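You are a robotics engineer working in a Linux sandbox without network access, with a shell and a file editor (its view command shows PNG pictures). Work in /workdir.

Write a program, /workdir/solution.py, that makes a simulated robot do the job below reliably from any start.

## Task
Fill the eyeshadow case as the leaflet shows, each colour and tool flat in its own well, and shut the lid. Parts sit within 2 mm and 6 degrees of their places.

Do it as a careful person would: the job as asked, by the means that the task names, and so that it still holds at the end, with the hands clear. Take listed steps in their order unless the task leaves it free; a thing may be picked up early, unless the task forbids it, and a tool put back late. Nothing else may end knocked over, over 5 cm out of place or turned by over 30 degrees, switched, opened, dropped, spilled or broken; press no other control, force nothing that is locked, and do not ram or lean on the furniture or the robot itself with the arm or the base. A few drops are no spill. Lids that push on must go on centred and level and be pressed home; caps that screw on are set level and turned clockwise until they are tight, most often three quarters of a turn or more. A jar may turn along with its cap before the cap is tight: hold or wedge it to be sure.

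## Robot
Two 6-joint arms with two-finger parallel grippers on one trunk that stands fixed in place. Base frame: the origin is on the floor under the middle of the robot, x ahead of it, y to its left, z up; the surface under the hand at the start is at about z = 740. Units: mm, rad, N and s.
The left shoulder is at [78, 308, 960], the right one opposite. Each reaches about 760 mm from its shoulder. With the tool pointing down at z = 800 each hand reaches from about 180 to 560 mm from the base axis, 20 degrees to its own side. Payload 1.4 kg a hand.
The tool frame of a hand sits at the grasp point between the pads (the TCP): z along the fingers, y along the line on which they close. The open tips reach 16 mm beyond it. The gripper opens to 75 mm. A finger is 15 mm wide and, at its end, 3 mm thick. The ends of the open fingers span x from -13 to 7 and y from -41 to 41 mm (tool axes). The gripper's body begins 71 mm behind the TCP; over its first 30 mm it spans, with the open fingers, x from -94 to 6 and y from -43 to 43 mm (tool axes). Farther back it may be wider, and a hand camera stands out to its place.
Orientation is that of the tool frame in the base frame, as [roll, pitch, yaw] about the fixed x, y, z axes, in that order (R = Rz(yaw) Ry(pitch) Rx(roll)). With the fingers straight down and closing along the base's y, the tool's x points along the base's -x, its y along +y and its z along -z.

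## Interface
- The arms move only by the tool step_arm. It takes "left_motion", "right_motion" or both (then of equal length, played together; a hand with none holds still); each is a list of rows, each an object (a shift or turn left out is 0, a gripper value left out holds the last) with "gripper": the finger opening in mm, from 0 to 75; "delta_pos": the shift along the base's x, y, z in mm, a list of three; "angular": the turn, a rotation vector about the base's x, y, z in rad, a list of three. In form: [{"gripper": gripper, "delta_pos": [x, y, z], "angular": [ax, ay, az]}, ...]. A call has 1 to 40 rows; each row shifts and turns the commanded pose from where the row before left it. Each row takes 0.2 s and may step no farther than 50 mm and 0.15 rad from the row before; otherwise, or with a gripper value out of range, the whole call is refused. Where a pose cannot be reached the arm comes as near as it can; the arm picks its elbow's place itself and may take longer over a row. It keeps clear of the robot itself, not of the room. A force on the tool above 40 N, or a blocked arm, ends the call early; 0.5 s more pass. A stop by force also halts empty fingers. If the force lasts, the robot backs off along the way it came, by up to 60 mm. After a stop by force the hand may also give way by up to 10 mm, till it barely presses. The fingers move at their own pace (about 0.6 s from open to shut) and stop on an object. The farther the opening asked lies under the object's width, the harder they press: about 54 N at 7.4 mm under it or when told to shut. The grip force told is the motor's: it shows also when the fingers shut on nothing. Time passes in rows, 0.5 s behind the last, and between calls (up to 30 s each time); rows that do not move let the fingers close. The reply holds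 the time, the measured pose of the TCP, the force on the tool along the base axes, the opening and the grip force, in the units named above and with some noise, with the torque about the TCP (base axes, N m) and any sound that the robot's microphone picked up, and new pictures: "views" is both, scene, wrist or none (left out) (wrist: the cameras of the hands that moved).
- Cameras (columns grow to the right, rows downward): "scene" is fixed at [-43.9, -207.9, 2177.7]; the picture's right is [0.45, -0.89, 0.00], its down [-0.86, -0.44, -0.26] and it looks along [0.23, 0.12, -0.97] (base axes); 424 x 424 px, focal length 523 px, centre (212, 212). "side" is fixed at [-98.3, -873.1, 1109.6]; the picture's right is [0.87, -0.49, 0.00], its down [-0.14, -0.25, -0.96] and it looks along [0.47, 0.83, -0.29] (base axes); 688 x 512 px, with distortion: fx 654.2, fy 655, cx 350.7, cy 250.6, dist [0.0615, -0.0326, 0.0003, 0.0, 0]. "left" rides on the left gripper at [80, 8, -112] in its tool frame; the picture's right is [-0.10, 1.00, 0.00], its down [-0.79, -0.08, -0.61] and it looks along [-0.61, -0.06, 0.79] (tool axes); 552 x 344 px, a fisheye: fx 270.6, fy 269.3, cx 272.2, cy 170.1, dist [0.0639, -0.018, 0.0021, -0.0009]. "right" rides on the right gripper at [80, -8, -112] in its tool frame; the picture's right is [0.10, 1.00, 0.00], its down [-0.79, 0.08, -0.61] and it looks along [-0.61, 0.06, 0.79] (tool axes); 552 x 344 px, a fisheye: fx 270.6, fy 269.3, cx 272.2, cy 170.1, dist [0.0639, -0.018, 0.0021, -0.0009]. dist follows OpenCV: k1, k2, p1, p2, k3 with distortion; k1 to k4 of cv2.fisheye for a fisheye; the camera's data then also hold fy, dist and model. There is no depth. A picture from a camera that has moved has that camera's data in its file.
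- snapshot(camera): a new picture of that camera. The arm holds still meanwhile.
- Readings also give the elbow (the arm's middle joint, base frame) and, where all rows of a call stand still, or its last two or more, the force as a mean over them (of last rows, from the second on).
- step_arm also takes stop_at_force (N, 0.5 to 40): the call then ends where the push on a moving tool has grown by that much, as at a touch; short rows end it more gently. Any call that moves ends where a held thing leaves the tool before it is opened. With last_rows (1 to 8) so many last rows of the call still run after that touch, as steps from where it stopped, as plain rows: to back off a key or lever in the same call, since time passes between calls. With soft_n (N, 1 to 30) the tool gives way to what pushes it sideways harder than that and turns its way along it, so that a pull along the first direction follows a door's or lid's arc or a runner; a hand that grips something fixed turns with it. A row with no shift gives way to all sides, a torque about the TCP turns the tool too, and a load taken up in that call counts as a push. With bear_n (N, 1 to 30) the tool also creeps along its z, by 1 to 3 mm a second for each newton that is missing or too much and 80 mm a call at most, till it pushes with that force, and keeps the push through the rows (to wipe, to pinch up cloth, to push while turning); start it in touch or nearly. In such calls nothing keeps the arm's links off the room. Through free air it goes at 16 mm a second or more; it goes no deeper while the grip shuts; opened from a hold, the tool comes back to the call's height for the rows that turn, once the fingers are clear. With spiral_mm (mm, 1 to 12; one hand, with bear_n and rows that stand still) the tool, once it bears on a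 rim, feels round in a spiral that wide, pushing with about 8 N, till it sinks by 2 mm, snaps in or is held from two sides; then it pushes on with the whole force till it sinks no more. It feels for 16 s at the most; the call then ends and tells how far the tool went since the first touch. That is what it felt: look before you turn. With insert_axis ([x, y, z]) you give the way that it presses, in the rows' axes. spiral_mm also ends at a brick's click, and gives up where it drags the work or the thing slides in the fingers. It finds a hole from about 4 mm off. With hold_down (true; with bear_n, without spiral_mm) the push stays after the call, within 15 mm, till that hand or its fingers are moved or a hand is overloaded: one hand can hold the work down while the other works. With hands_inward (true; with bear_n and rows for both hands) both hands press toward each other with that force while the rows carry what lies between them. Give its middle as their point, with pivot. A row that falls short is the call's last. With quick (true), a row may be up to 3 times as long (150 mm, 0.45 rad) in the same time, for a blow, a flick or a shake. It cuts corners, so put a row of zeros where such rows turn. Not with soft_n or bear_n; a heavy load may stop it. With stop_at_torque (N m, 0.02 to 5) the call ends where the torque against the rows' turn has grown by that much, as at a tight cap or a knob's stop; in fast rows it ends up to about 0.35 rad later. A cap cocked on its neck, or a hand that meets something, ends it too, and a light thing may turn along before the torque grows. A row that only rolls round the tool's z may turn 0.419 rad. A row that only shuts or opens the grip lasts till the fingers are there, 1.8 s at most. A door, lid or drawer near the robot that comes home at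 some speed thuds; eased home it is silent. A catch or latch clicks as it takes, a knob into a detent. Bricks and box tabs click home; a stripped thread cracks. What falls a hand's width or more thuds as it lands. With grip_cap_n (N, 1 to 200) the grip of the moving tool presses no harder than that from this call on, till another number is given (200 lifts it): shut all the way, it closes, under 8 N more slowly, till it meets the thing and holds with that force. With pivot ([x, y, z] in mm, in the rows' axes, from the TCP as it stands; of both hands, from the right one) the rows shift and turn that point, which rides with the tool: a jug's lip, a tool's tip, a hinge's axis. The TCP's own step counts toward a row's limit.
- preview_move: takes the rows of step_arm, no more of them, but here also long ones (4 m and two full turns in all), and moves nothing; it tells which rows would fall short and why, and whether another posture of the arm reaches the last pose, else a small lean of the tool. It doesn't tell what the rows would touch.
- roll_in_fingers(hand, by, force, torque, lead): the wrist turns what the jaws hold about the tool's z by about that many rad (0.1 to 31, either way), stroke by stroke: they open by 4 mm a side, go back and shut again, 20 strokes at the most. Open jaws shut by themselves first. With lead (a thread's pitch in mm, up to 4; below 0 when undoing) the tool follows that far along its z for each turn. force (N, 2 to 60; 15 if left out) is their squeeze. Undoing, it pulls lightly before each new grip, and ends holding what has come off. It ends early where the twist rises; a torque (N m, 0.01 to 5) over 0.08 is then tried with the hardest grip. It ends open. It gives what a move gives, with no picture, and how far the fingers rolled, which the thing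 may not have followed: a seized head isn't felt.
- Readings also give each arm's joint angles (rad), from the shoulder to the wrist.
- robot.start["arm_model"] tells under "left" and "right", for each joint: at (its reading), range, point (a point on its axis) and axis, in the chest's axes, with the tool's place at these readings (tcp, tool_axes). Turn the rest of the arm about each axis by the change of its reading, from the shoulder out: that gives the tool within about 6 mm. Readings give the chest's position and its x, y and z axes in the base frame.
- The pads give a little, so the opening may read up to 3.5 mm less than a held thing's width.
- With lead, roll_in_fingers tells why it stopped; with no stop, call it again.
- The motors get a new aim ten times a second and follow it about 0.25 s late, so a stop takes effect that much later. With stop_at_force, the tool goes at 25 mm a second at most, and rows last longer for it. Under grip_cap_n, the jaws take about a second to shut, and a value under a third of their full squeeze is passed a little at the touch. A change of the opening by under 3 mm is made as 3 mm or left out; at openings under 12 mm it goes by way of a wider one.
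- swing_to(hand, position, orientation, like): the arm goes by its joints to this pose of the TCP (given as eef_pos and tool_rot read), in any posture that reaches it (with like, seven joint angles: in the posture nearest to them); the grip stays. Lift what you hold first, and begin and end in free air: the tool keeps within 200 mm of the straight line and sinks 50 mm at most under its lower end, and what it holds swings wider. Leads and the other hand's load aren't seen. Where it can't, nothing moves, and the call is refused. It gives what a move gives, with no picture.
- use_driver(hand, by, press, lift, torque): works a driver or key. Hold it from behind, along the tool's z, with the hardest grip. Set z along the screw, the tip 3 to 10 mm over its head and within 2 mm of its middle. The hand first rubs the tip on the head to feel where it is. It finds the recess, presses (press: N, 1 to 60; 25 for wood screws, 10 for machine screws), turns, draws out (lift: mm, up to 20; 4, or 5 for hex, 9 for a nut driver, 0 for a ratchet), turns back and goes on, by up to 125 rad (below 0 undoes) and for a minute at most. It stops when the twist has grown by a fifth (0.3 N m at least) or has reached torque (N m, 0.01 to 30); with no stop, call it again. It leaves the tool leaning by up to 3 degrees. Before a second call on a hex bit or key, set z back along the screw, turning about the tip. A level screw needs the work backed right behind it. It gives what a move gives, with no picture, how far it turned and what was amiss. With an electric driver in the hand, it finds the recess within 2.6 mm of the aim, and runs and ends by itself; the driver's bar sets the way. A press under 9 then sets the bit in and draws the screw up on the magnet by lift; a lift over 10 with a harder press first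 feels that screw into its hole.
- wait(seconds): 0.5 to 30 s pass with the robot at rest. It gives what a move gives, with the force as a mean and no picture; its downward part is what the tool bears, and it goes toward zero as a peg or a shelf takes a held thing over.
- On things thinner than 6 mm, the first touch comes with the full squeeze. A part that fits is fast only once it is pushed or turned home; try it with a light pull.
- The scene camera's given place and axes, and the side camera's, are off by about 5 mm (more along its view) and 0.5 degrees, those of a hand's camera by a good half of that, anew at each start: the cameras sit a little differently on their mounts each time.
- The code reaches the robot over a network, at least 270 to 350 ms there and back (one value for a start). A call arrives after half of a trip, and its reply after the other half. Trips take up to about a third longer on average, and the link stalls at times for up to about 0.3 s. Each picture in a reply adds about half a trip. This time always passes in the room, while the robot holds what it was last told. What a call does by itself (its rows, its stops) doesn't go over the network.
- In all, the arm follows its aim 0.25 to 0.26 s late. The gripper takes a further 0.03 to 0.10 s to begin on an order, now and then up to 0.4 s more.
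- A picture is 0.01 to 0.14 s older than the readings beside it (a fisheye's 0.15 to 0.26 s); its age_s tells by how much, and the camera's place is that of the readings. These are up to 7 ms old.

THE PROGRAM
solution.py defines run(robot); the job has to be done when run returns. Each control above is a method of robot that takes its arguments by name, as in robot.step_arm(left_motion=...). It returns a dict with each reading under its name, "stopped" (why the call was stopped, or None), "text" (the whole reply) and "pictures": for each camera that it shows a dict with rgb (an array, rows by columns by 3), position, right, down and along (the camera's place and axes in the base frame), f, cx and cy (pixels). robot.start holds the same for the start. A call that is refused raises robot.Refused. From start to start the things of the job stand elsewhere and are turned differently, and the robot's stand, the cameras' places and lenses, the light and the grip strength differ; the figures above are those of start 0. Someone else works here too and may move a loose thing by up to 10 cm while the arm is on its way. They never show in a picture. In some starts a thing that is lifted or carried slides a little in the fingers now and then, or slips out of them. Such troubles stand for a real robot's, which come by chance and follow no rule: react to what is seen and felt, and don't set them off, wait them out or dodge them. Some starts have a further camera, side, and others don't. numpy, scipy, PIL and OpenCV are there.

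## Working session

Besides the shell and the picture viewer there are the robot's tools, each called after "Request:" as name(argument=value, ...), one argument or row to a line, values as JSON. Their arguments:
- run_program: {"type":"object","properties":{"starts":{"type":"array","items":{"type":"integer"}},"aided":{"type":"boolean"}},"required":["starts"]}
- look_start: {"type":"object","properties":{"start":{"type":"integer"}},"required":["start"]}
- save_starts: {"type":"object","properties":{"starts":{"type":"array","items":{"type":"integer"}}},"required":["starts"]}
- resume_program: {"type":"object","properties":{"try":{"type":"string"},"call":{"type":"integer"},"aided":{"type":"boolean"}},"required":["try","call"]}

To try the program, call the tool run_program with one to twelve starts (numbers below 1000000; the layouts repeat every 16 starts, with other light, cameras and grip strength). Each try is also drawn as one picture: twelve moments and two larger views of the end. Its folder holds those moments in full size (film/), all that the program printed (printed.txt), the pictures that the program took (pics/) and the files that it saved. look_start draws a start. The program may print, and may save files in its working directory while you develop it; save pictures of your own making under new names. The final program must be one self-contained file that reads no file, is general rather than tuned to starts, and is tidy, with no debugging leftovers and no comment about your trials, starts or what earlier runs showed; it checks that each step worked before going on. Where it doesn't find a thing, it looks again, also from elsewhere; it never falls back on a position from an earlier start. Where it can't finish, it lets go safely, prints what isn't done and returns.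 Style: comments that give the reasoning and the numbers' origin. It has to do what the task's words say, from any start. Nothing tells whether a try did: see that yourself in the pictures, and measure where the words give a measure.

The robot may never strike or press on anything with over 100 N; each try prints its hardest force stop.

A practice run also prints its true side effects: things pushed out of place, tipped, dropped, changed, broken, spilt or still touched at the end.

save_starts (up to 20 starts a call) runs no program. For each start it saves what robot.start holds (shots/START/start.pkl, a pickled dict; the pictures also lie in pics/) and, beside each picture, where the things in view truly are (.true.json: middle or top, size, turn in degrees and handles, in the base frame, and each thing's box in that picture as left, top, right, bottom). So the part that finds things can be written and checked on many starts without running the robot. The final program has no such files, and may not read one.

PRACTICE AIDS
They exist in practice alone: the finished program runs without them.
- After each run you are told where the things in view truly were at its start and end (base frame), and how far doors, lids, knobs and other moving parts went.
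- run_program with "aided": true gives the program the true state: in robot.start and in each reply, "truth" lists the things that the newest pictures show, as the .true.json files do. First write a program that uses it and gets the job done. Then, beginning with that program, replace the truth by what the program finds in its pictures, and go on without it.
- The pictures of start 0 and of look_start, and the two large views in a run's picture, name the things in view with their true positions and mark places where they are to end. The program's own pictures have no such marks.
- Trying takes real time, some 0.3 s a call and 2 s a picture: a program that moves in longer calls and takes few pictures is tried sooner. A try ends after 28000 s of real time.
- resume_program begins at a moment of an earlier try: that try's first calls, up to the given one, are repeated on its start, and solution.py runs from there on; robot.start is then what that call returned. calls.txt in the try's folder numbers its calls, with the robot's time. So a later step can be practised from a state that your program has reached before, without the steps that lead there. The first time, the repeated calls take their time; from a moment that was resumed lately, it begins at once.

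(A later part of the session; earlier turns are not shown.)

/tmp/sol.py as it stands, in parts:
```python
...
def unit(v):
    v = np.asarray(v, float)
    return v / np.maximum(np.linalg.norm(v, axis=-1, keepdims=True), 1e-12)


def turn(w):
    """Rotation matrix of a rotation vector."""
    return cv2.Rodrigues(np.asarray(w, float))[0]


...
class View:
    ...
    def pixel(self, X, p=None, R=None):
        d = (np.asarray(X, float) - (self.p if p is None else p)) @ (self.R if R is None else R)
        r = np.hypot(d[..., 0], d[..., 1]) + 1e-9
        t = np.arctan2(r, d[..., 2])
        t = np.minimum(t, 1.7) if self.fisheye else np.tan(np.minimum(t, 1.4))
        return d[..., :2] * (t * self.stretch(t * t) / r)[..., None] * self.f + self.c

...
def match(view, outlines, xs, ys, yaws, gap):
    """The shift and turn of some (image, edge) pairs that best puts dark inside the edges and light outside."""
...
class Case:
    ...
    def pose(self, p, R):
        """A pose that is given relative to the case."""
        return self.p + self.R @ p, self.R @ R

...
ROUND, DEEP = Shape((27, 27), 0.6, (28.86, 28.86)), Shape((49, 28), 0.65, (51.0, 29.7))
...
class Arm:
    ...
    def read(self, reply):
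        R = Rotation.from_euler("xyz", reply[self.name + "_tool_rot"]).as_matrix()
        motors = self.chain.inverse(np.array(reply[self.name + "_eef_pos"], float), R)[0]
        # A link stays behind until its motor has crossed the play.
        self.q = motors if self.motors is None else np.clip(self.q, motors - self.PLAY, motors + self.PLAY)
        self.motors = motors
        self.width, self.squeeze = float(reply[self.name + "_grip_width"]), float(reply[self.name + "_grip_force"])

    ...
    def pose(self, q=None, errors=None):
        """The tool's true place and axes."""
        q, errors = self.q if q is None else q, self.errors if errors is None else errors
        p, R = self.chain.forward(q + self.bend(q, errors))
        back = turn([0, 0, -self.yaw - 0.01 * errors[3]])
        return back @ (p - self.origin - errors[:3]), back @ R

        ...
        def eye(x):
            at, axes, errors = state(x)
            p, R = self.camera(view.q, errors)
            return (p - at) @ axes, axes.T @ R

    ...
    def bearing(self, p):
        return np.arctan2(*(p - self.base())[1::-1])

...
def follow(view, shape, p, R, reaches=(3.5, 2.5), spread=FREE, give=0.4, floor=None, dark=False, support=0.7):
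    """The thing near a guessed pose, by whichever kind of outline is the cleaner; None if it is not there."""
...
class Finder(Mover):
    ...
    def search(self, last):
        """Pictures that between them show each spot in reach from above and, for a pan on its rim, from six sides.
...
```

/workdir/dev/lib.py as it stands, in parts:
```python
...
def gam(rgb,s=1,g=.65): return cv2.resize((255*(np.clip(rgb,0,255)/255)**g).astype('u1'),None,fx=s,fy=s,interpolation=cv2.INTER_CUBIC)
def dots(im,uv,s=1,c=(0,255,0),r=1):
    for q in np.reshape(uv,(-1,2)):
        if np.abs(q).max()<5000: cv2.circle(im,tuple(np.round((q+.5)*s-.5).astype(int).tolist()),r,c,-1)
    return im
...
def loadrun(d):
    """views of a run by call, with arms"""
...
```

```bash
cd /workdir/dev && cat > t_graze.py <<'E'
from lib import *
import re
cases=[('019_start81',362),('019_start81',581),('019_start82',493),('019_start82',521),('019_start82',653),('019_start89',410),('019_start90',377),('019_start90',417),('019_start90',635),('019_start91',259),('019_start93',544),('024_start106',370),('024_start106',734),('024_start107',419),('027_start10',53),('027_start106',47),('027_start26',47),('027_start26',132),('027_start42',47),('027_start42',121),('027_start90',59),('027_start90',146),('030_start13',64),('030_start2',71),('030_start58',80),('030_start74',67)]
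ims=[]
for run,c in cases:
    L=open('/workdir/runs/'+run+'/log.txt').read().split('\n')
    i=next(k for k,l in enumerate(L) if l.startswith(f'{c} ') and 'blind' in l)
    s=next(l for l in L[i::-1] if ' sight [' in l)
    v=[np.array(x.split(),float) for x in re.findall(r'\[([^\]]*)\]',s)]
    at=v[0]+v[1]
    r,get,calls=loadrun(run); a,w=get(c,False)
    B=turn([0,0,a.bearing(at)])
    out=[]
    for give in (0.05,):
        f=follow(w,ROUND,at,np.eye(3),(8,5,3,2.5),np.array([6,6,2,1,1,1]),give=give,support=0.3)
        out.append(f and ((f.p-at)@B,round(f.support,2)))
    p,R=a.pose(w.q)
    rr=[l.split('round it')[1] for l in L[i:i+6] if 'round it' in l]
    cl=next(l for l in L[i:] if 'closed' in l).split()[3]
    print(run,c,'cos %.2f'%unit(w.p-at)[2],out,rr,cl)
    im=gam(w.rgb,4); dots(im,w.pixel(at+ROUND.edge[::2,0]),4)
    if f: dots(im,w.pixel(f.p+ROUND.edge[::2,0]),4,(255,0,0))
    u=(w.pixel(at)*4).astype(int); ims.append(im[u[1]-90:u[1]+70,u[0]-170:u[0]+170])
ims+=[ims[0]*0]*(-len(ims)%4)
cv2.imwrite('/workdir/v/a.png',np.vstack([np.hstack(ims[k:k+4]) for k in range(0,len(ims),4)])[...,::-1])
E
python3 t_graze.py
```

```text
019_start81 362 cos 0.30 [(array([-0.11, -0.47, -1.34]), np.float64(0.94))] [' [ 1.83 -0.8  -0.14]'] 25.60
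019_start81 581 cos 0.22 [(array([ 4.37, -0.85, -3.3 ]), np.float64(1.0))] [' [ 1.41 -1.   -0.1 ]'] 25.50
019_start82 493 cos 0.24 [None] [' [ 8.08 -0.77 -0.1 ]', ' [-0.85 -1.23  0.41]'] 20.80
019_start82 521 cos 0.24 [(array([ 3.4 , -2.81, -1.98]), np.float64(0.83))] [' [-2.34 -3.72  0.  ]', ' [ 1.51 -1.9   3.38]', ' [-0.36 -1.18  0.3 ]'] 25.50
019_start82 653 cos 0.34 [(array([ 1.05, -1.31, -2.91]), np.float64(0.81))] [' [ 2.36  1.03 -0.  ]', ' [-1.97 -1.07  0.3 ]'] 25.50
019_start89 410 cos 0.24 [(array([ 4.31, -1.56, -3.19]), np.float64(0.85))] [' [-1.24 -1.47 -0.  ]'] 25.60
019_start90 377 cos 0.03 [(array([0.85, 4.24, 2.9 ]), np.float64(0.4))] [' [ 0.17 -0.52  0.01]'] 25.60
019_start90 417 cos 0.23 [(array([ 0.63, -0.91, -0.9 ]), np.float64(0.98))] [' [ 1.95 -0.5  -0.1 ]'] 25.40
019_start90 635 cos 0.24 [(array([ 4.25, -2.03, -3.01]), np.float64(0.98))] [' [ 3.79 -3.84 -0.  ]', ' [ 1.32 -2.64  3.16]', ' [-0.64 -0.91  1.8 ]'] 25.40
019_start91 259 cos 0.21 [None] [' [ 2.32 -0.59 -0.  ]', ' [-0.11 -0.64  0.96]'] 25.30
019_start93 544 cos 0.24 [None] [' [ 3.28 -0.08 -0.11]', ' [-0.78 -0.32  1.58]'] 25.20
024_start106 370 cos 0.22 [(array([ 0.54, -0.02, -0.7 ]), np.float64(1.0))] [' [ 1.46 -0.9  -0.2 ]'] 25.50
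024_start106 734 cos 0.02 [None] [' [-0.67 -0.46  0.  ]'] 25.60
024_start107 419 cos 0.23 [(array([-1.86, -0.33,  0.03]), np.float64(0.98))] [' [-1.41 -0.23 -0.  ]'] 25.40Traceback (most recent call last):
  File "/workdir/dev/t_graze.py", line 8, in <module>
    s=next(l for l in L[i::-1] if ' sight [' in l)
StopIteration
```

View /workdir/v/a.png

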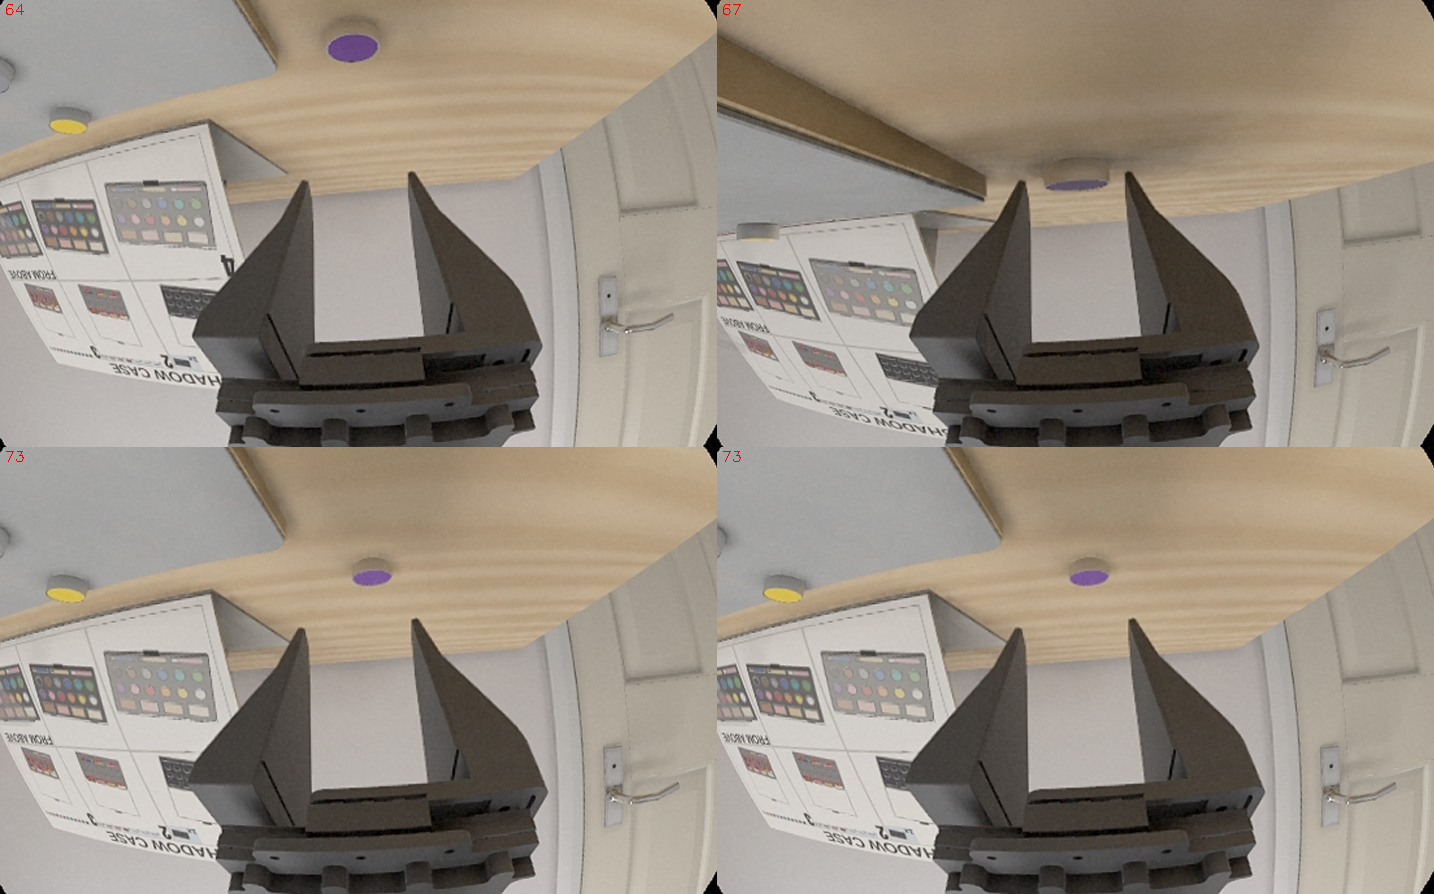

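```bash
cd /workdir/dev && python3 - <<'E'
s=open('t_graze.py').read()
s=s.replace("""    s=next(l for l in L[i::-1] if ' sight [' in l)
""","""    s=next((l for l in L[i::-1] if ' sight [' in l),None)
    if s is None: continue
""")
s=s.replace("(8,5,3,2.5)","(6,4,2.5,2.5)")
open('t_graze.py','w').write(s)
E
python3 t_graze.py | sed 's/np.float64//; s/array//'
```

```text
019_start81 362 cos 0.30 [(([-0.11, -0.47, -1.34]), (0.94))] [' [ 1.83 -0.8  -0.14]'] 25.60
019_start81 581 cos 0.22 [(([ 4.37, -0.85, -3.3 ]), (1.0))] [' [ 1.41 -1.   -0.1 ]'] 25.50
019_start82 493 cos 0.24 [None] [' [ 8.08 -0.77 -0.1 ]', ' [-0.85 -1.23  0.41]'] 20.80
019_start82 521 cos 0.24 [(([ 3.43, -2.8 , -1.99]), (0.83))] [' [-2.34 -3.72  0.  ]', ' [ 1.51 -1.9   3.38]', ' [-0.36 -1.18  0.3 ]'] 25.50
019_start82 653 cos 0.34 [(([ 0.97, -1.29, -2.88]), (0.81))] [' [ 2.36  1.03 -0.  ]', ' [-1.97 -1.07  0.3 ]'] 25.50
019_start89 410 cos 0.24 [(([ 4.63, -1.54, -3.29]), (0.85))] [' [-1.24 -1.47 -0.  ]'] 25.60
019_start90 377 cos 0.03 [(([-0.53,  3.68,  3.07]), (0.6))] [' [ 0.17 -0.52  0.01]'] 25.60
019_start90 417 cos 0.23 [(([ 0.57, -0.91, -0.88]), (0.98))] [' [ 1.95 -0.5  -0.1 ]'] 25.40
019_start90 635 cos 0.24 [None] [' [ 3.79 -3.84 -0.  ]', ' [ 1.32 -2.64  3.16]', ' [-0.64 -0.91  1.8 ]'] 25.40
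019_start91 259 cos 0.21 [None] [' [ 2.32 -0.59 -0.  ]', ' [-0.11 -0.64  0.96]'] 25.30
019_start93 544 cos 0.24 [None] [' [ 3.28 -0.08 -0.11]', ' [-0.78 -0.32  1.58]'] 25.20
024_start106 370 cos 0.22 [(([ 0.54, -0.02, -0.7 ]), (1.0))] [' [ 1.46 -0.9  -0.2 ]'] 25.50
024_start106 734 cos 0.02 [(([0.32, 1.71, 2.5 ]), (0.31))] [' [-0.67 -0.46  0.  ]'] 25.60
024_start107 419 cos 0.23 [(([-1.86, -0.33,  0.03]), (0.98))] [' [-1.41 -0.23 -0.  ]'] 25.40
027_start26 47 cos 0.11 [(([-0.21, -0.42, -0.89]), (0.88))] [' [2.58 0.24 0.  ]', ' [-0.79 -0.35 -0.28]'] 25.50
027_start26 132 cos 0.11 [(([-0.27, -0.02, -0.44]), (0.79))] [' [3.32 0.39 0.  ]', ' [-1.16 -0.24 -0.21]'] 25.50
027_start42 121 cos 0.18 [(([ 0.21, -0.25, -0.92]), (0.96))] [' [-2.27 -0.83  0.  ]', ' [-0.3  -0.68 -0.16]'] 25.40
027_start90 59 cos 0.17 [(([-0.24, -0.54, -0.33]), (0.79))] [' [-0.4  -0.02  0.33]'] 25.40
027_start90 146 cos 0.10 [(([ 5.5 , -0.14, -2.09]), (0.6))] [' [ 2.71 -0.96 -1.13]', ' [ 1.45 -0.37  3.55]', ' [-0.36 -0.37  1.04]'] 25.40
030_start2 71 cos 0.22 [(([ 4.42, -1.08, -1.69]), (0.75))] [' [-1.35 -4.    0.  ]'] 25.40
030_start58 80 cos 0.23 [(([ 2.22, -0.7 , -3.7 ]), (1.0))] [' [ 6.89 -1.37  0.21]', ' [-0.82 -1.26 -0.31]'] 25.50
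030_start74 67 cos 0.15 [(([ 9.74, -0.36, -2.28]), (0.38))] [' [ 5.68 -0.57 -0.  ]', ' [-1.41 -1.11  1.78]'] 20.90
```

View /workdir/v/a.png

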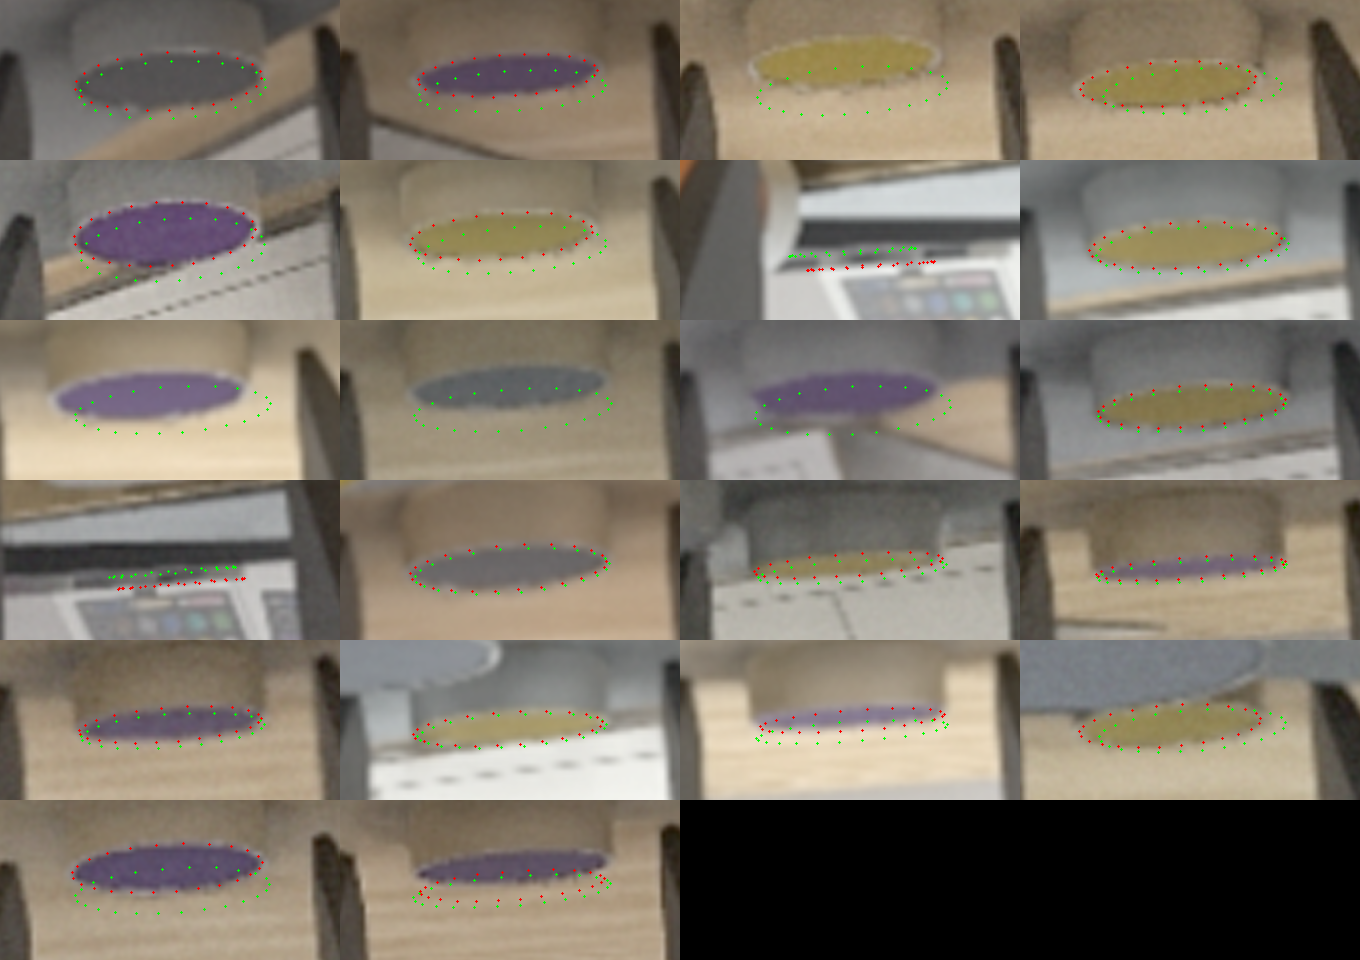

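```bash
cd /workdir/dev && for rc in 019_start81:362 019_start81:581 019_start82:493 019_start82:521 019_start82:653 019_start89:410 019_start90:417 019_start90:635 019_start91:259 019_start93:544 024_start106:370 024_start107:419 027_start26:47 027_start26:132 027_start42:121 027_start90:59 027_start90:146 030_start58:80 030_start74:67; do r=${rc%:*}; c=${rc#*:}; echo "== $rc"; grep -B4 "^$c [0-9]* blind" ../runs/$r/log.txt | grep "settle\|sight" | cut -c1-190 | tail -3; done; sed -n 1,140p p3_arm.py
```

```text
== 019_start81:362
359 1068 sight [198.74 164.77   1.39] [-1.3   0.99 -0.  ] [ 0.04  0.18 -0.  ] 0.92 -0.43
361 1074   settle [ 1.9  -2.09 -1.94] [-3.52 -8.36  5.9   7.71  0.23 -4.63] [  4.  25.  -4. -28.   5.   3.] [ 0.  1. -0. -1.  0.  0.]
361 1074 sight [197.43 165.76   1.39] [ 0.44 -0.72 -0.  ] [0.03 0.19 0.  ] 0.94 -0.36
== 019_start81:581
578 1659 sight [285.54 248.86 -10.61] [-2.32  1.11 -0.  ] [-0.05  0.15 -0.  ] 1.00 -0.43
580 1667   settle [ 2.6  -0.95 -2.18] [ -1.48 -12.35  12.15   6.54   0.02  -1.22] [  3.  18.  -4. -14.   8.   5.] [ 0.  1. -0. -1.  0.  0.]
580 1667 sight [283.22 249.98 -10.62] [ 1.15 -0.38 -0.  ] [-0.05  0.14 -0.  ] 1.00 -0.34
== 019_start82:493
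490 1356 sight [266.59 254.84 -10.62] [-1.61  0.37 -0.  ] [ 0.04  0.4  -0.  ] 1.00 -0.78
492 1364   settle [ 5.15 -0.61  0.88] [-2.02 -9.95 13.69 15.21 -4.    1.49] [ 4. 21. -1. -6.  7.  8.] [ 0.  1. -0. -1.  0.  0.]
492 1364 sight [264.98 255.21 -10.62] [-2.89  0.41 -0.01] [ 0.04  0.42 -0.  ] 1.00 -0.99
== 019_start82:521
518 1457 sight [271.18 245.34 -10.62] [-1.39  0.58 -0.  ] [-0.11  0.4   0.  ] 1.00 -0.78
520 1465   settle [ 2.03 -3.52 -3.9 ] [ -4.87 -15.61  13.58   6.4    1.01  -2.18] [  6.  18.  -2. -14.  14.   8.] [ 0.  1. -0. -1.  0.  0.]
520 1465 sight [269.79 245.92 -10.62] [ 3.37  0.33 -0.  ] [-0.11  0.37  0.  ] 1.00 -0.53
== 019_start82:653
650 1787 sight [200.86 169.18   1.3 ] [ 0.29  0.6  -0.  ] [ 0.14  0.16 -0.  ] 0.96 -0.34
652 1793   settle [ 2.63  0.35 -1.34] [-1.4  -9.02  9.79  5.31 -6.87 -0.21] [  5.  22.   3. -19.   6.   9.] [ 0.  1. -0. -1.  0.  0.]
652 1793 sight [201.15 169.78   1.3 ] [ 0.05 -0.03 -0.  ] [0.14 0.16 0.  ] 0.96 -0.33
== 019_start89:410
407 1067 sight [291.31 288.24 -10.61] [-4.51  2.05 -0.01] [0.15 0.41 0.  ] 1.00 -1.09
409 1074   settle [ 1.98 -1.57 -3.97] [ -3.95 -14.41   9.18  10.21  -5.62  -1.11] [ 2. 18. -4. -9.  5.  5.] [ 0.  1. -0. -1.  0.  0.]
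409 1074 sight [286.8  290.29 -10.62] [ 3.24 -0.73 -0.  ] [0.14 0.37 0.  ] 1.00 -0.84
== 019_start90:417
414 1154 sight [157.3  207.74   1.39] [ 1.02  1.99 -0.  ] [0.2  0.07 0.  ] 1.00 -0.53
416 1161   settle [ 3.09 -0.55 -2.18] [ -0.94 -13.61  13.83   8.64  -0.48  -0.4 ] [  3.  18.   0. -16.   8.   8.] [ 0.  1. -0. -1.  0.  0.]
416 1161 sight [158.32 209.72   1.39] [ 1.07 -0.41 -0.  ] [0.19 0.06 0.  ] 1.00 -0.45
== 019_start90:635
632 1780 sight [171.65 375.64 -10.64] [-1.18  1.22 -0.  ] [0.11 0.04 0.  ] 1.00 -0.36
634 1788   settle [ 3.92 -2.9  -0.72] [ -5.92 -13.68  19.49   3.41  -6.63  -3.56] [  2.  16.   3. -22.   2.   6.] [ 0.  1. -0. -1.  0.  0.]
634 1788 sight [170.47 376.86 -10.65] [-0.74 -0.12 -0.  ] [0.11 0.05 0.  ] 1.00 -0.42
== 019_start91:259
256 722 sight [273.7  240.63 -10.58] [-2.9   0.56 -0.  ] [-0.13  0.26 -0.  ] 0.96 -0.35
258 730   settle [ 3.81 -0.66 -2.46] [ -0.95 -12.46   5.82  22.46   0.23  -1.13] [ 4. 20. -7. -2. 10. 10.] [ 0.  1. -0. -1.  0.  0.]
258 730 sight [270.8  241.19 -10.59] [ 1.48 -0.12  0.  ] [-0.12  0.25 -0.  ] 0.96 -0.23
== 019_start93:544
541 1449 sight [174.58 189.49   1.37] [ 1.87  2.36 -0.  ] [ 0.04  0.1  -0.  ] 1.00 -0.80
543 1456   settle [ 4.74 -0.06 -2.37] [ -0.19 -15.38  11.36  20.87  -0.73  -0.97] [ 4. 16. -3. -4.  8.  6.] [ 0.  1. -0. -1.  0.  0.]
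543 1456 sight [176.45 191.85   1.36] [ 1.24 -0.63 -0.  ] [ 0.04  0.08 -0.  ] 1.00 -0.69
== 024_start106:370
367 1027 sight [147.16 213.82   1.38] [-1.4   0.91 -0.  ] [ 0.03 -0.06  0.  ] 1.00 -0.51
369 1034   settle [ 3.82 -0.75 -2.92] [ -2.53 -16.69  15.48  11.53  -5.51  -2.46] [  2.  16.   1. -12.   2.   4.] [ 0.  1. -0. -1.  0.  0.]
369 1034 sight [145.75 214.72   1.38] [ 2.08 -0.81  0.  ] [ 0.02 -0.09  0.  ] 1.00 -0.35
== 024_start107:419
416 1213 sight [270.29 239.41 -11.87] [-1.65  0.98 -0.  ] [-0.09  0.15 -0.  ] 0.96 -0.21
418 1220   settle [ 1.6  -0.36 -3.54] [ -2.05 -12.39   7.83   8.45  -5.76  -0.56] [  2.  16.  -0. -15.   5.   9.] [ 0.  1. -0. -1.  0.  0.]
418 1220 sight [268.63 240.39 -11.88] [ 3.   -0.25  0.  ] [-0.09  0.12 -0.  ] 0.96 0.02
== 027_start26:47
44 154 sight [175.38 202.8    1.33] [-0.21  3.82 -0.  ] [ 0.06  0.06 -0.  ] 1.00 -0.45
46 161   settle [ 2.55 -0.46 -2.52] [ -0.53 -11.88   6.88  15.69   0.66  -2.18] [  4.  18.  -4. -11.  10.   4.] [ 0.  1. -0. -1.  0.  0.]
== 027_start26:132
129 436 sight [209.32 378.5  -10.59] [-1.77  3.52 -0.  ] [ 0.13 -0.01 -0.  ] 1.00 -0.28
131 444   settle [ 3.21 -0.52 -3.4 ] [  0.69 -18.08  15.1   14.27   6.39  -0.84] [  5.  17.   3. -13.  14.   7.] [ 0.  1. -0. -1.  0.  0.]
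== 027_start42:121
118 393 sight [197.45 391.56 -10.63] [-1.54  2.06 -0.  ] [-0.    0.02 -0.  ] 1.00 -0.35
120 400   settle [ 0.33 -0.89 -3.13] [-2.01 -7.91  1.69  7.33 -3.34 -4.11] [  3.  23.  -6. -18.   7.   4.] [ 0.  1. -0. -1.  0.  0.]
120 400 sight [195.9  393.62 -10.63] [ 2.6  -0.16  0.  ] [-0.   -0.01 -0.  ] 1.00 -0.16
== 027_start90:59
56 208 sight [174.71 201.98   1.38] [ 0.56  2.04 -0.  ] [-0.03 -0.01 -0.  ] 1.00 -0.54
58 216   settle [ 1.6  -0.11 -2.85] [ -0.28 -14.13  16.53  -1.35  -0.6   -0.31] [  5.  16.  -1. -21.  11.   9.] [ 0.  1. -0. -1.  0.  0.]
58 216 sight [175.27 204.02   1.38] [ 2.09 -0.8   0.  ] [-0.01 -0.02  0.  ] 1.00 -0.38
== 027_start90:146
144 511   settle [ 2.94 -0.99 -1.7 ] [ -1.53 -10.4    4.88  20.11   0.03   1.27] [  5.  18.  -2. -12.  12.  11.] [ 0.  1. -0. -1.  0.  0.]
== 030_start58:80
77 276 sight [185.05 401.97 -10.58] [-0.83 -0.32 -0.  ] [0.07 0.03 0.  ] 0.96 -0.20
79 283   settle [ 5.45 -1.16 -0.28] [ -1.97 -14.3   17.68  14.85  -1.57  -3.67] [ 3. 17. -0. -8.  5.  4.] [ 0.  1. -0. -1.  0.  0.]
79 283 sight [184.22 401.65 -10.58] [-1.34  0.13 -0.  ] [0.1  0.04 0.  ] 0.98 -0.29
== 030_start74:67
64 235 sight [206.27 382.28 -10.55] [-2.14  2.36 -0.  ] [ 0.01 -0.11  0.  ] 0.98 -0.30
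66 243   settle [ 4.18 -0.54 -0.29] [-2.18 -8.07  2.53 26.38 -5.77 -2.23] [ 2. 19. -6. -3.  5.  5.] [ 0.  1. -0. -1.  0.  0.]
66 243 sight [204.13 384.64 -10.55] [-1.49  0.11 -0.  ] [ 0.01 -0.09  0.  ] 0.98 -0.42


# ---------------------------------------------------------------- an arm and its camera

class Arm:
    """An arm's readings and what has been learnt of where it truly is.

    The unknowns, with their likely size: the case's place and yaw as this arm sees it, the zero errors of five
    joints (the swivel's is part of the case's place), the sag of three, and the camera's shift and turn on its
    mount. Angles are in 0.01 rad, so that all are of one order.
    """
    SPREAD = np.array([15, 15, 4, 5] + [2, 2, 4, 4, 4] + [1, 1, 1] + [2.5] * 3 + [0.4] * 3)
    PLAY = np.array([2.5, 0, 0, 0, 1.5, 1.5]) * 1e-3
    FRICTION = np.array([7, 16, 15, 13, 9, 9]) * 1e-3  # rad by which each joint trails its aim
    STIFFNESS = np.array([75, 75, 75, 10, 10, 10]) * 1e3  # N mm per rad between aim and joint
    # The readings give the camera's place only roughly rounded; this is their mean (place, turn in degrees).
    MOUNT = {"left": ([80.1, 7.9, -112.8], [-28.43, -31.38, 91.77]),
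             "right": ([80.0, -7.9, -112.9], [-30.56, -27.72, 81.10])}

    def __init__(self, name, start):
        self.name, self.side = name, 1 if name == "left" else -1
        self.chain = Chain(start["arm_model"][name], np.array(start["chest position"]), np.array(start["chest axes"]))
        self.origin, self.yaw = np.zeros(3), 0.0
        self.errors = np.zeros(len(self.SPREAD))
        self.learnt = self.errors.copy()
        self.board, self.lens = np.full(3, 128.0), None  # the board's colour as last seen, and any one view
        self.lag = np.array([-self.FRICTION, self.FRICTION])
        self.motors = None
        self.read(start)
        self.command, self.opening = self.chain.forward(self.q), min(self.width, 75.0)
        self.adrift = True  # the robot's own idea of the command may differ by some millimetres
        self.steps = 0  # rows since the two were last made to agree
        self.refused = []  # postures that the robot would not take

    def read(self, reply):
        R = Rotation.from_euler("xyz", reply[self.name + "_tool_rot"]).as_matrix()
        motors = self.chain.inverse(np.array(reply[self.name + "_eef_pos"], float), R)[0]
        # A link stays behind until its motor has crossed the play.
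        self.q = motors if self.motors is None else np.clip(self.q, motors - self.PLAY, motors + self.PLAY)
        self.motors = motors
        self.width, self.squeeze = float(reply[self.name + "_grip_width"]), float(reply[self.name + "_grip_force"])

    def bend(self, q, errors):
        """True less read joint angles: the zero errors, and sag that grows with each link's lever."""
        links = np.cumsum(((q - self.chain.at) * self.chain.sense + self.chain.zero)[1:4])
        levers = np.cumsum((np.sin(links) * [0.5, 0.5, 0.5])[::-1])[::-1]
        return 0.01 * np.r_[0, errors[4:7] + errors[9:12] * levers, errors[7:9]]

    def pose(self, q=None, errors=None):
        """The tool's true place and axes."""
        q, errors = self.q if q is None else q, self.errors if errors is None else errors
        p, R = self.chain.forward(q + self.bend(q, errors))
        back = turn([0, 0, -self.yaw - 0.01 * errors[3]])
        return back @ (p - self.origin - errors[:3]), back @ R

    def joints(self, p, R):
        """The readings at which the tool has this pose, and the reach to spare there."""
        forth = turn([0, 0, self.yaw + 0.01 * self.errors[3]])
        q, spare = self.chain.inverse(forth @ p + self.origin + self.errors[:3], forth @ R)
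        return q - self.bend(q - self.bend(q, self.errors), self.errors), spare

    def mount(self, errors=None):
        errors = self.errors if errors is None else errors
        place, turned = self.MOUNT[self.name]
        return place + errors[12:15], turn(0.01 * errors[15:18]) @ turn(rad(turned))

    def camera(self, q, errors=None):
        (p, R), (place, axes) = self.pose(q, errors), self.mount(errors)
        return p + R @ place, R @ axes

    def view(self, picture):
        """A picture just taken, with its camera's true place and the gripper masked."""
        view = View(picture)
        view.q, view.width = self.q.copy(), self.width
        self.place(view)
        board = board_colour(view)
        view.board = self.board = self.board if board is None else board
        return view

    def place(self, view, margin=3):
        view.p, view.R = self.camera(view.q)
        view.hidden[:] = 0
        shapes = [np.array([[7, y, z] for y in (-48, 0, 48) for z in (-100, -57)])]
        for side in (-1, 1):
            inner, outer, rear, knee, heel, pad = finger_corners(view.width, side)
            down = np.array([0, side * 7, -18])
            shapes += [[inner, outer, rear, knee, (rear + pad) / 2],
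                       [knee, (rear + pad) / 2, pad, pad + [-20, 0, -22], heel, heel + down, heel + [0, 0, -50]]]
        for shape in shapes:
            uv = view.pixel(np.array(shape), *self.mount())
            cv2.fillConvexPoly(view.hidden, cv2.convexHull(np.round(uv).astype(np.int32)), 1)
        view.hidden = cv2.dilate(view.hidden, np.ones((2 * margin + 1,) * 2, np.uint8))

    def calibrate(self, case_views, finger_views, reaches):
        """Fit the unknowns to the case's outline and to the fingers' own; gives the share of the first that fits."""
        for reach in reaches:
            fingers, cases = [], []
            for view in finger_views:
                view.p, view.R = self.mount()
                view.hidden[:] = 0
                fingers.append((view, *find_steps(view, finger_outline(view.width), min(reach, 3))))
            for view in case_views:
                self.place(view)
                cases.append((view, *find_steps(view, case_outline(view.p), reach)))

            def misfit(errors):
                # The joints' play blurs the case's evidence, the fingers' is sharp: it is weighted fourfold.
                mount = self.mount(errors)
                return np.concatenate(
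                    [((v.pixel(X, *self.camera(v.q, errors)) - uv) * n).sum(1) for v, X, uv, n in cases]
                    + [4 * ((v.pixel(X, *mount) - uv) * n).sum(1) for v, X, uv, n in fingers])

            self.errors = solve(misfit, self.errors, self.SPREAD, 4.0, max(1.5, reach / 4), rounds=1)
        hits = (np.abs(misfit(self.errors)[:sum(len(c[1]) for c in cases)]) < 1.5).sum()
        return hits / max(1, sum(v.shows(v.pixel(case_outline(v.p)[:, 0]), 6).sum() for v in case_views))

    def trim(self, view, empty):
        """Fit the case's place, and the arm's last errors, to the edges of the case and of these wells in one picture.

        Gives the view relative to the case, or None if the case is not about there.
        """
        spread = np.array([3, 3, 1.5, 0.8, 0.15, 0.15, 0.45, 0.45, 0.25])

        def state(x):
            return case.p + np.r_[x[:2], 0], case.R @ turn(0.01 * x[2] * UP), self.learnt + np.r_[0, 0, x[3], 0, x[4:], np.zeros(9)]

        def eye(x):
            at, axes, errors = state(x)
            p, R = self.camera(view.q, errors)
            return (p - at) @ axes, axes.T @ R

        def attempt(reaches):
            x = np.zeros(len(spread))
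            for reach in reaches:
                near.p, near.R = eye(x)
                edge = np.concatenate([case_outline(near.p)] + [well_outline(near.p, name) for name in empty if reach < 4])
                X, uv, n = find_steps(near, edge, reach)
                x = solve(lambda x: ((near.pixel(X, *eye(x)) - uv) * n).sum(1), x, spread, 1.0, max(0.5, reach / 6), rounds=1)
            hits = (np.abs(((near.pixel(X, *eye(x)) - uv) * n).sum(1)) < 1).sum()
            return hits / max(near.shows(near.pixel(edge[:, 0]), 6).sum(), 30), x
```

```bash
cd /workdir/dev && cat > /tmp/t.py <<'E'
import re,glob,numpy as np
np.set_printoptions(suppress=True,precision=1,linewidth=200)
G={}
for f in glob.glob('/workdir/runs/0[12][49]_start*/log.txt')+glob.glob('/workdir/runs/030_start*/log.txt'):
    if not any(k in f for k in('019','024','030')): continue
    L=open(f).read().split('\n'); pitch=None
    for i,l in enumerate(L):
        m=re.search(r' plan \S+ \S+ \(\S+ \(\S+ (\S+)\)',l)
        if m: pitch=int(m[1])
        if re.match(r'\d+ \d+ touch',l) and 'settle' in L[i-1]:
            v=[np.array(x.split(),float) for x in re.findall(r'\[([^\]]*)\]',L[i-1])]
            j=next(k for k in range(i,len(L)) if 'closed' in L[k] or ' found ' in L[k] or k==len(L)-1)
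            ok='closed' in L[j] and not any('NOT HELD' in x for x in L[j:j+4])
            G.setdefault(pitch,[]).append(np.r_[v[0],v[1][1:4],v[2][1:4],v[3][1:4],ok])
for k in sorted(G):
    a=np.array(G[k]); print(k,len(a),'mean',a.mean(0),'sd',a[:,:3].std(0), 'fail',int((a[:,-1]==0).sum()))
print()
for k in sorted(G):
    for a in G[k]:
        if not a[-1]: print(k,a)
E
python3 /tmp/t.py
```

```text
-30 3 mean [  0.6  -2.    3.3   3.5   4.2  -7.1  37.3  -6.  -31.    1.    0.   -1.    0.3] sd [1.4 1.5 3.5] fail 2
-24 7 mean [  0.3   0.8   1.9   0.5   6.   -8.5  30.1  -5.1 -34.4   1.    0.   -1.    1. ] sd [0.5 0.9 0.2] fail 0
-20 10 mean [  0.7  -1.    2.2  -2.3  10.6 -13.6  32.7  -1.4 -44.4   1.    0.   -1.    0.8] sd [1.5 1.8 2.3] fail 2
-12 6 mean [  1.    2.   -2.1 -10.3   7.9   0.9  22.   -3.3 -28.2   1.    0.   -1.    1. ] sd [0.9 0.7 0.5] fail 0
-10 96 mean [  1.5  -0.3  -1.2  -8.2   8.8  -0.9  24.7  -1.7 -32.3   1.    0.   -1.    1. ] sd [1.6 0.9 1.3] fail 0
0 98 mean [  1.6   0.1  -2.6  -9.9   5.8   5.3  20.3  -0.3 -24.9   1.    0.2  -1.    1. ] sd [2.  1.  1.1] fail 1
7 115 mean [  0.1  -0.   -2.1  -6.2  -0.    4.9  24.2   6.  -27.3   1.    0.7  -1.    1. ] sd [1.6 1.1 1.8] fail 2
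12 44 mean [ -0.6  -0.2  -2.5  -3.1  -5.4   8.   24.2   7.8 -21.2   1.    0.9  -1.    1. ] sd [1.7 0.9 1. ] fail 1
14 59 mean [ -0.1  -0.9  -2.1  -4.2  -2.5   6.5  23.6   9.4 -24.9   1.    0.9  -1.    0.9] sd [1.8 1.6 3.1] fail 6
21 42 mean [  0.6  -0.1  -2.1  -6.   -0.1   6.8  23.3   5.8 -23.    1.    0.7  -1.    0.9] sd [2.1 1.7 2.3] fail 4
24 29 mean [  1.7   0.1  -3.4 -13.1   3.5  11.5  20.9  -2.3 -22.3   1.    0.2  -1.    1. ] sd [2.4 0.7 0.7] fail 0
27 37 mean [  1.   -0.8  -2.9  -7.5   0.5   8.9  21.5   3.8 -20.3   1.    0.5  -1.    0.8] sd [2.6 2.  1.8] fail 8
35 1 mean [ -0.2   2.2  -4.5 -15.7   2.8   7.5  22.   -3.  -32.    1.    0.   -1.    1. ] sd [0. 0. 0.] fail 0
38 11 mean [  2.4  -0.5  -2.5 -11.5  10.5   6.4  20.2   1.7 -19.7   1.    0.1  -1.    0.8] sd [1.7 1.3 0.6] fail 2
43 15 mean [  3.2  -1.3  -2.4 -13.6  12.   11.5  18.1  -2.9 -11.1   1.    0.   -1.    0.9] sd [1.2 1.2 1.4] fail 1
47 2 mean [  2.9  -0.8  -2.1 -10.    3.1  21.2  17.5  -4.   -7.5   1.    0.   -1.    0.5] sd [1.3 0.3 1.8] fail 1
50 2 mean [ -0.2  -0.5  -4.6 -24.    2.3  20.   27.5  -8.5 -25.5   1.    0.   -1.    1. ] sd [0.4 0.  0.2] fail 0

-30 [ -1.2  -3.    5.9   7.6   7.3 -25.6  40.   -1.  -52.    1.   -0.   -1.    0. ]
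-30 [  0.8  -3.    5.7   8.7   2.5  -8.5  42.   -7.  -34.    1.   -0.   -1.    0. ]
-20 [ -0.9  -1.8   5.6   3.2  13.1 -25.7  34.    2.  -50.    1.   -0.   -1.    0. ]
-20 [ -1.2  -5.2   6.2   3.3  15.3 -29.   33.    6.  -55.    1.   -0.   -1.    0. ]
0 [  1.1   0.4  -4.2  -8.3  -0.3  11.4  19.   16.  -20.    1.    1.   -1.    0. ]
7 [  0.9  -0.2   1.3   3.6  -1.3   2.6  29.   11.  -28.    1.    1.   -1.    0. ]
7 [  0.1   0.2  -3.2  -4.7  -3.9   9.6  22.   12.  -20.    1.    1.   -1.    0. ]
12 [ -0.7  -0.7  -3.7  -9.    1.5   2.7  18.   16.  -25.    1.    1.   -1.    0. ]
14 [ -1.1   0.2   8.1  14.2   5.  -21.8  40.   17.  -49.    1.    1.   -1.    0. ]
14 [ -0.8  -4.8   7.7  13.4   4.6 -19.2  39.   17.  -47.    1.    1.   -1.    0. ]
14 [  0.9   0.    1.2   2.2   0.2   2.   27.   16.  -28.    1.    1.   -1.    0. ]
14 [  2.2  -1.2   8.3  11.7  10.  -12.4  33.   25.  -44.    1.    1.   -1.    0. ]
14 [  2.5  -7.3   7.8  10.1  10.9 -10.2  31.   27.  -42.    1.    1.   -1.    0. ]
14 [ -2.5  -0.8  -3.7  -2.1 -10.8   4.5  26.   11.  -27.    1.    1.   -1.    0. ]
21 [ 4.2 -0.9 -1.8 -8.1  3.6 18.6 20.  -7.  -7.   1.  -0.  -1.   0. ]
21 [  2.2  -1.1  -4.5 -13.8   4.3  13.9  17.   -7.  -13.    1.   -0.   -1.    0. ]
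21 [  4.3  -3.2  -3.8 -15.9  10.5  13.8  13.   -1.  -15.    1.   -0.   -1.    0. ]
21 [  1.9  -1.1  -6.3 -21.5  11.5   7.3   9.   -2.  -19.    1.   -0.   -1.    0. ]
27 [  2.2  -1.6  -2.9 -11.9   9.4   5.4  18.   -5.  -18.    1.   -0.   -1.    0. ]
27 [  5.6  -2.8  -0.8 -10.3  11.5  15.5  16.   -3.  -17.    1.   -0.   -1.    0. ]
27 [  7.8  -0.1   0.1 -15.   23.8  12.1  12.    6.  -14.    1.   -0.   -1.    0. ]
27 [  0.3  -2.1  -2.8   4.8 -22.2  21.5  27.    2.  -15.    1.    1.   -1.    0. ]
27 [  0.3   4.9  -2.6  -5.    0.2   5.2  18.   25.  -25.    1.    1.   -1.    0. ]
27 [ 5.9 -0.2 -1.2 -7.9  4.  26.6 21.  -8.   3.   1.  -0.  -1.   0. ]
27 [ -1.3  -0.7  -0.7   1.9  -6.2   1.2  29.    6.  -23.    1.    1.   -1.    0. ]
27 [ -1.1   3.6  -3.   -5.6   1.1  -2.   13.   28.  -37.    0.    1.   -1.    0. ]
38 [ -1.   -0.2  -3.2  -3.8  -4.2   3.3  30.   24.  -31.    1.    1.   -1.    0. ]
38 [  3.5  -0.4  -2.5 -15.1  15.8   8.4  18.   -2.  -15.    1.   -0.   -1.    0. ]
43 [ 5.2 -0.6  0.9 -9.9 13.7 15.2 21.  -1.  -6.   1.  -0.  -1.   0. ]
47 [ 4.2 -0.5 -0.3 -8.1  2.5 26.4 19.  -6.  -3.   1.  -0.  -1.   0. ]
```

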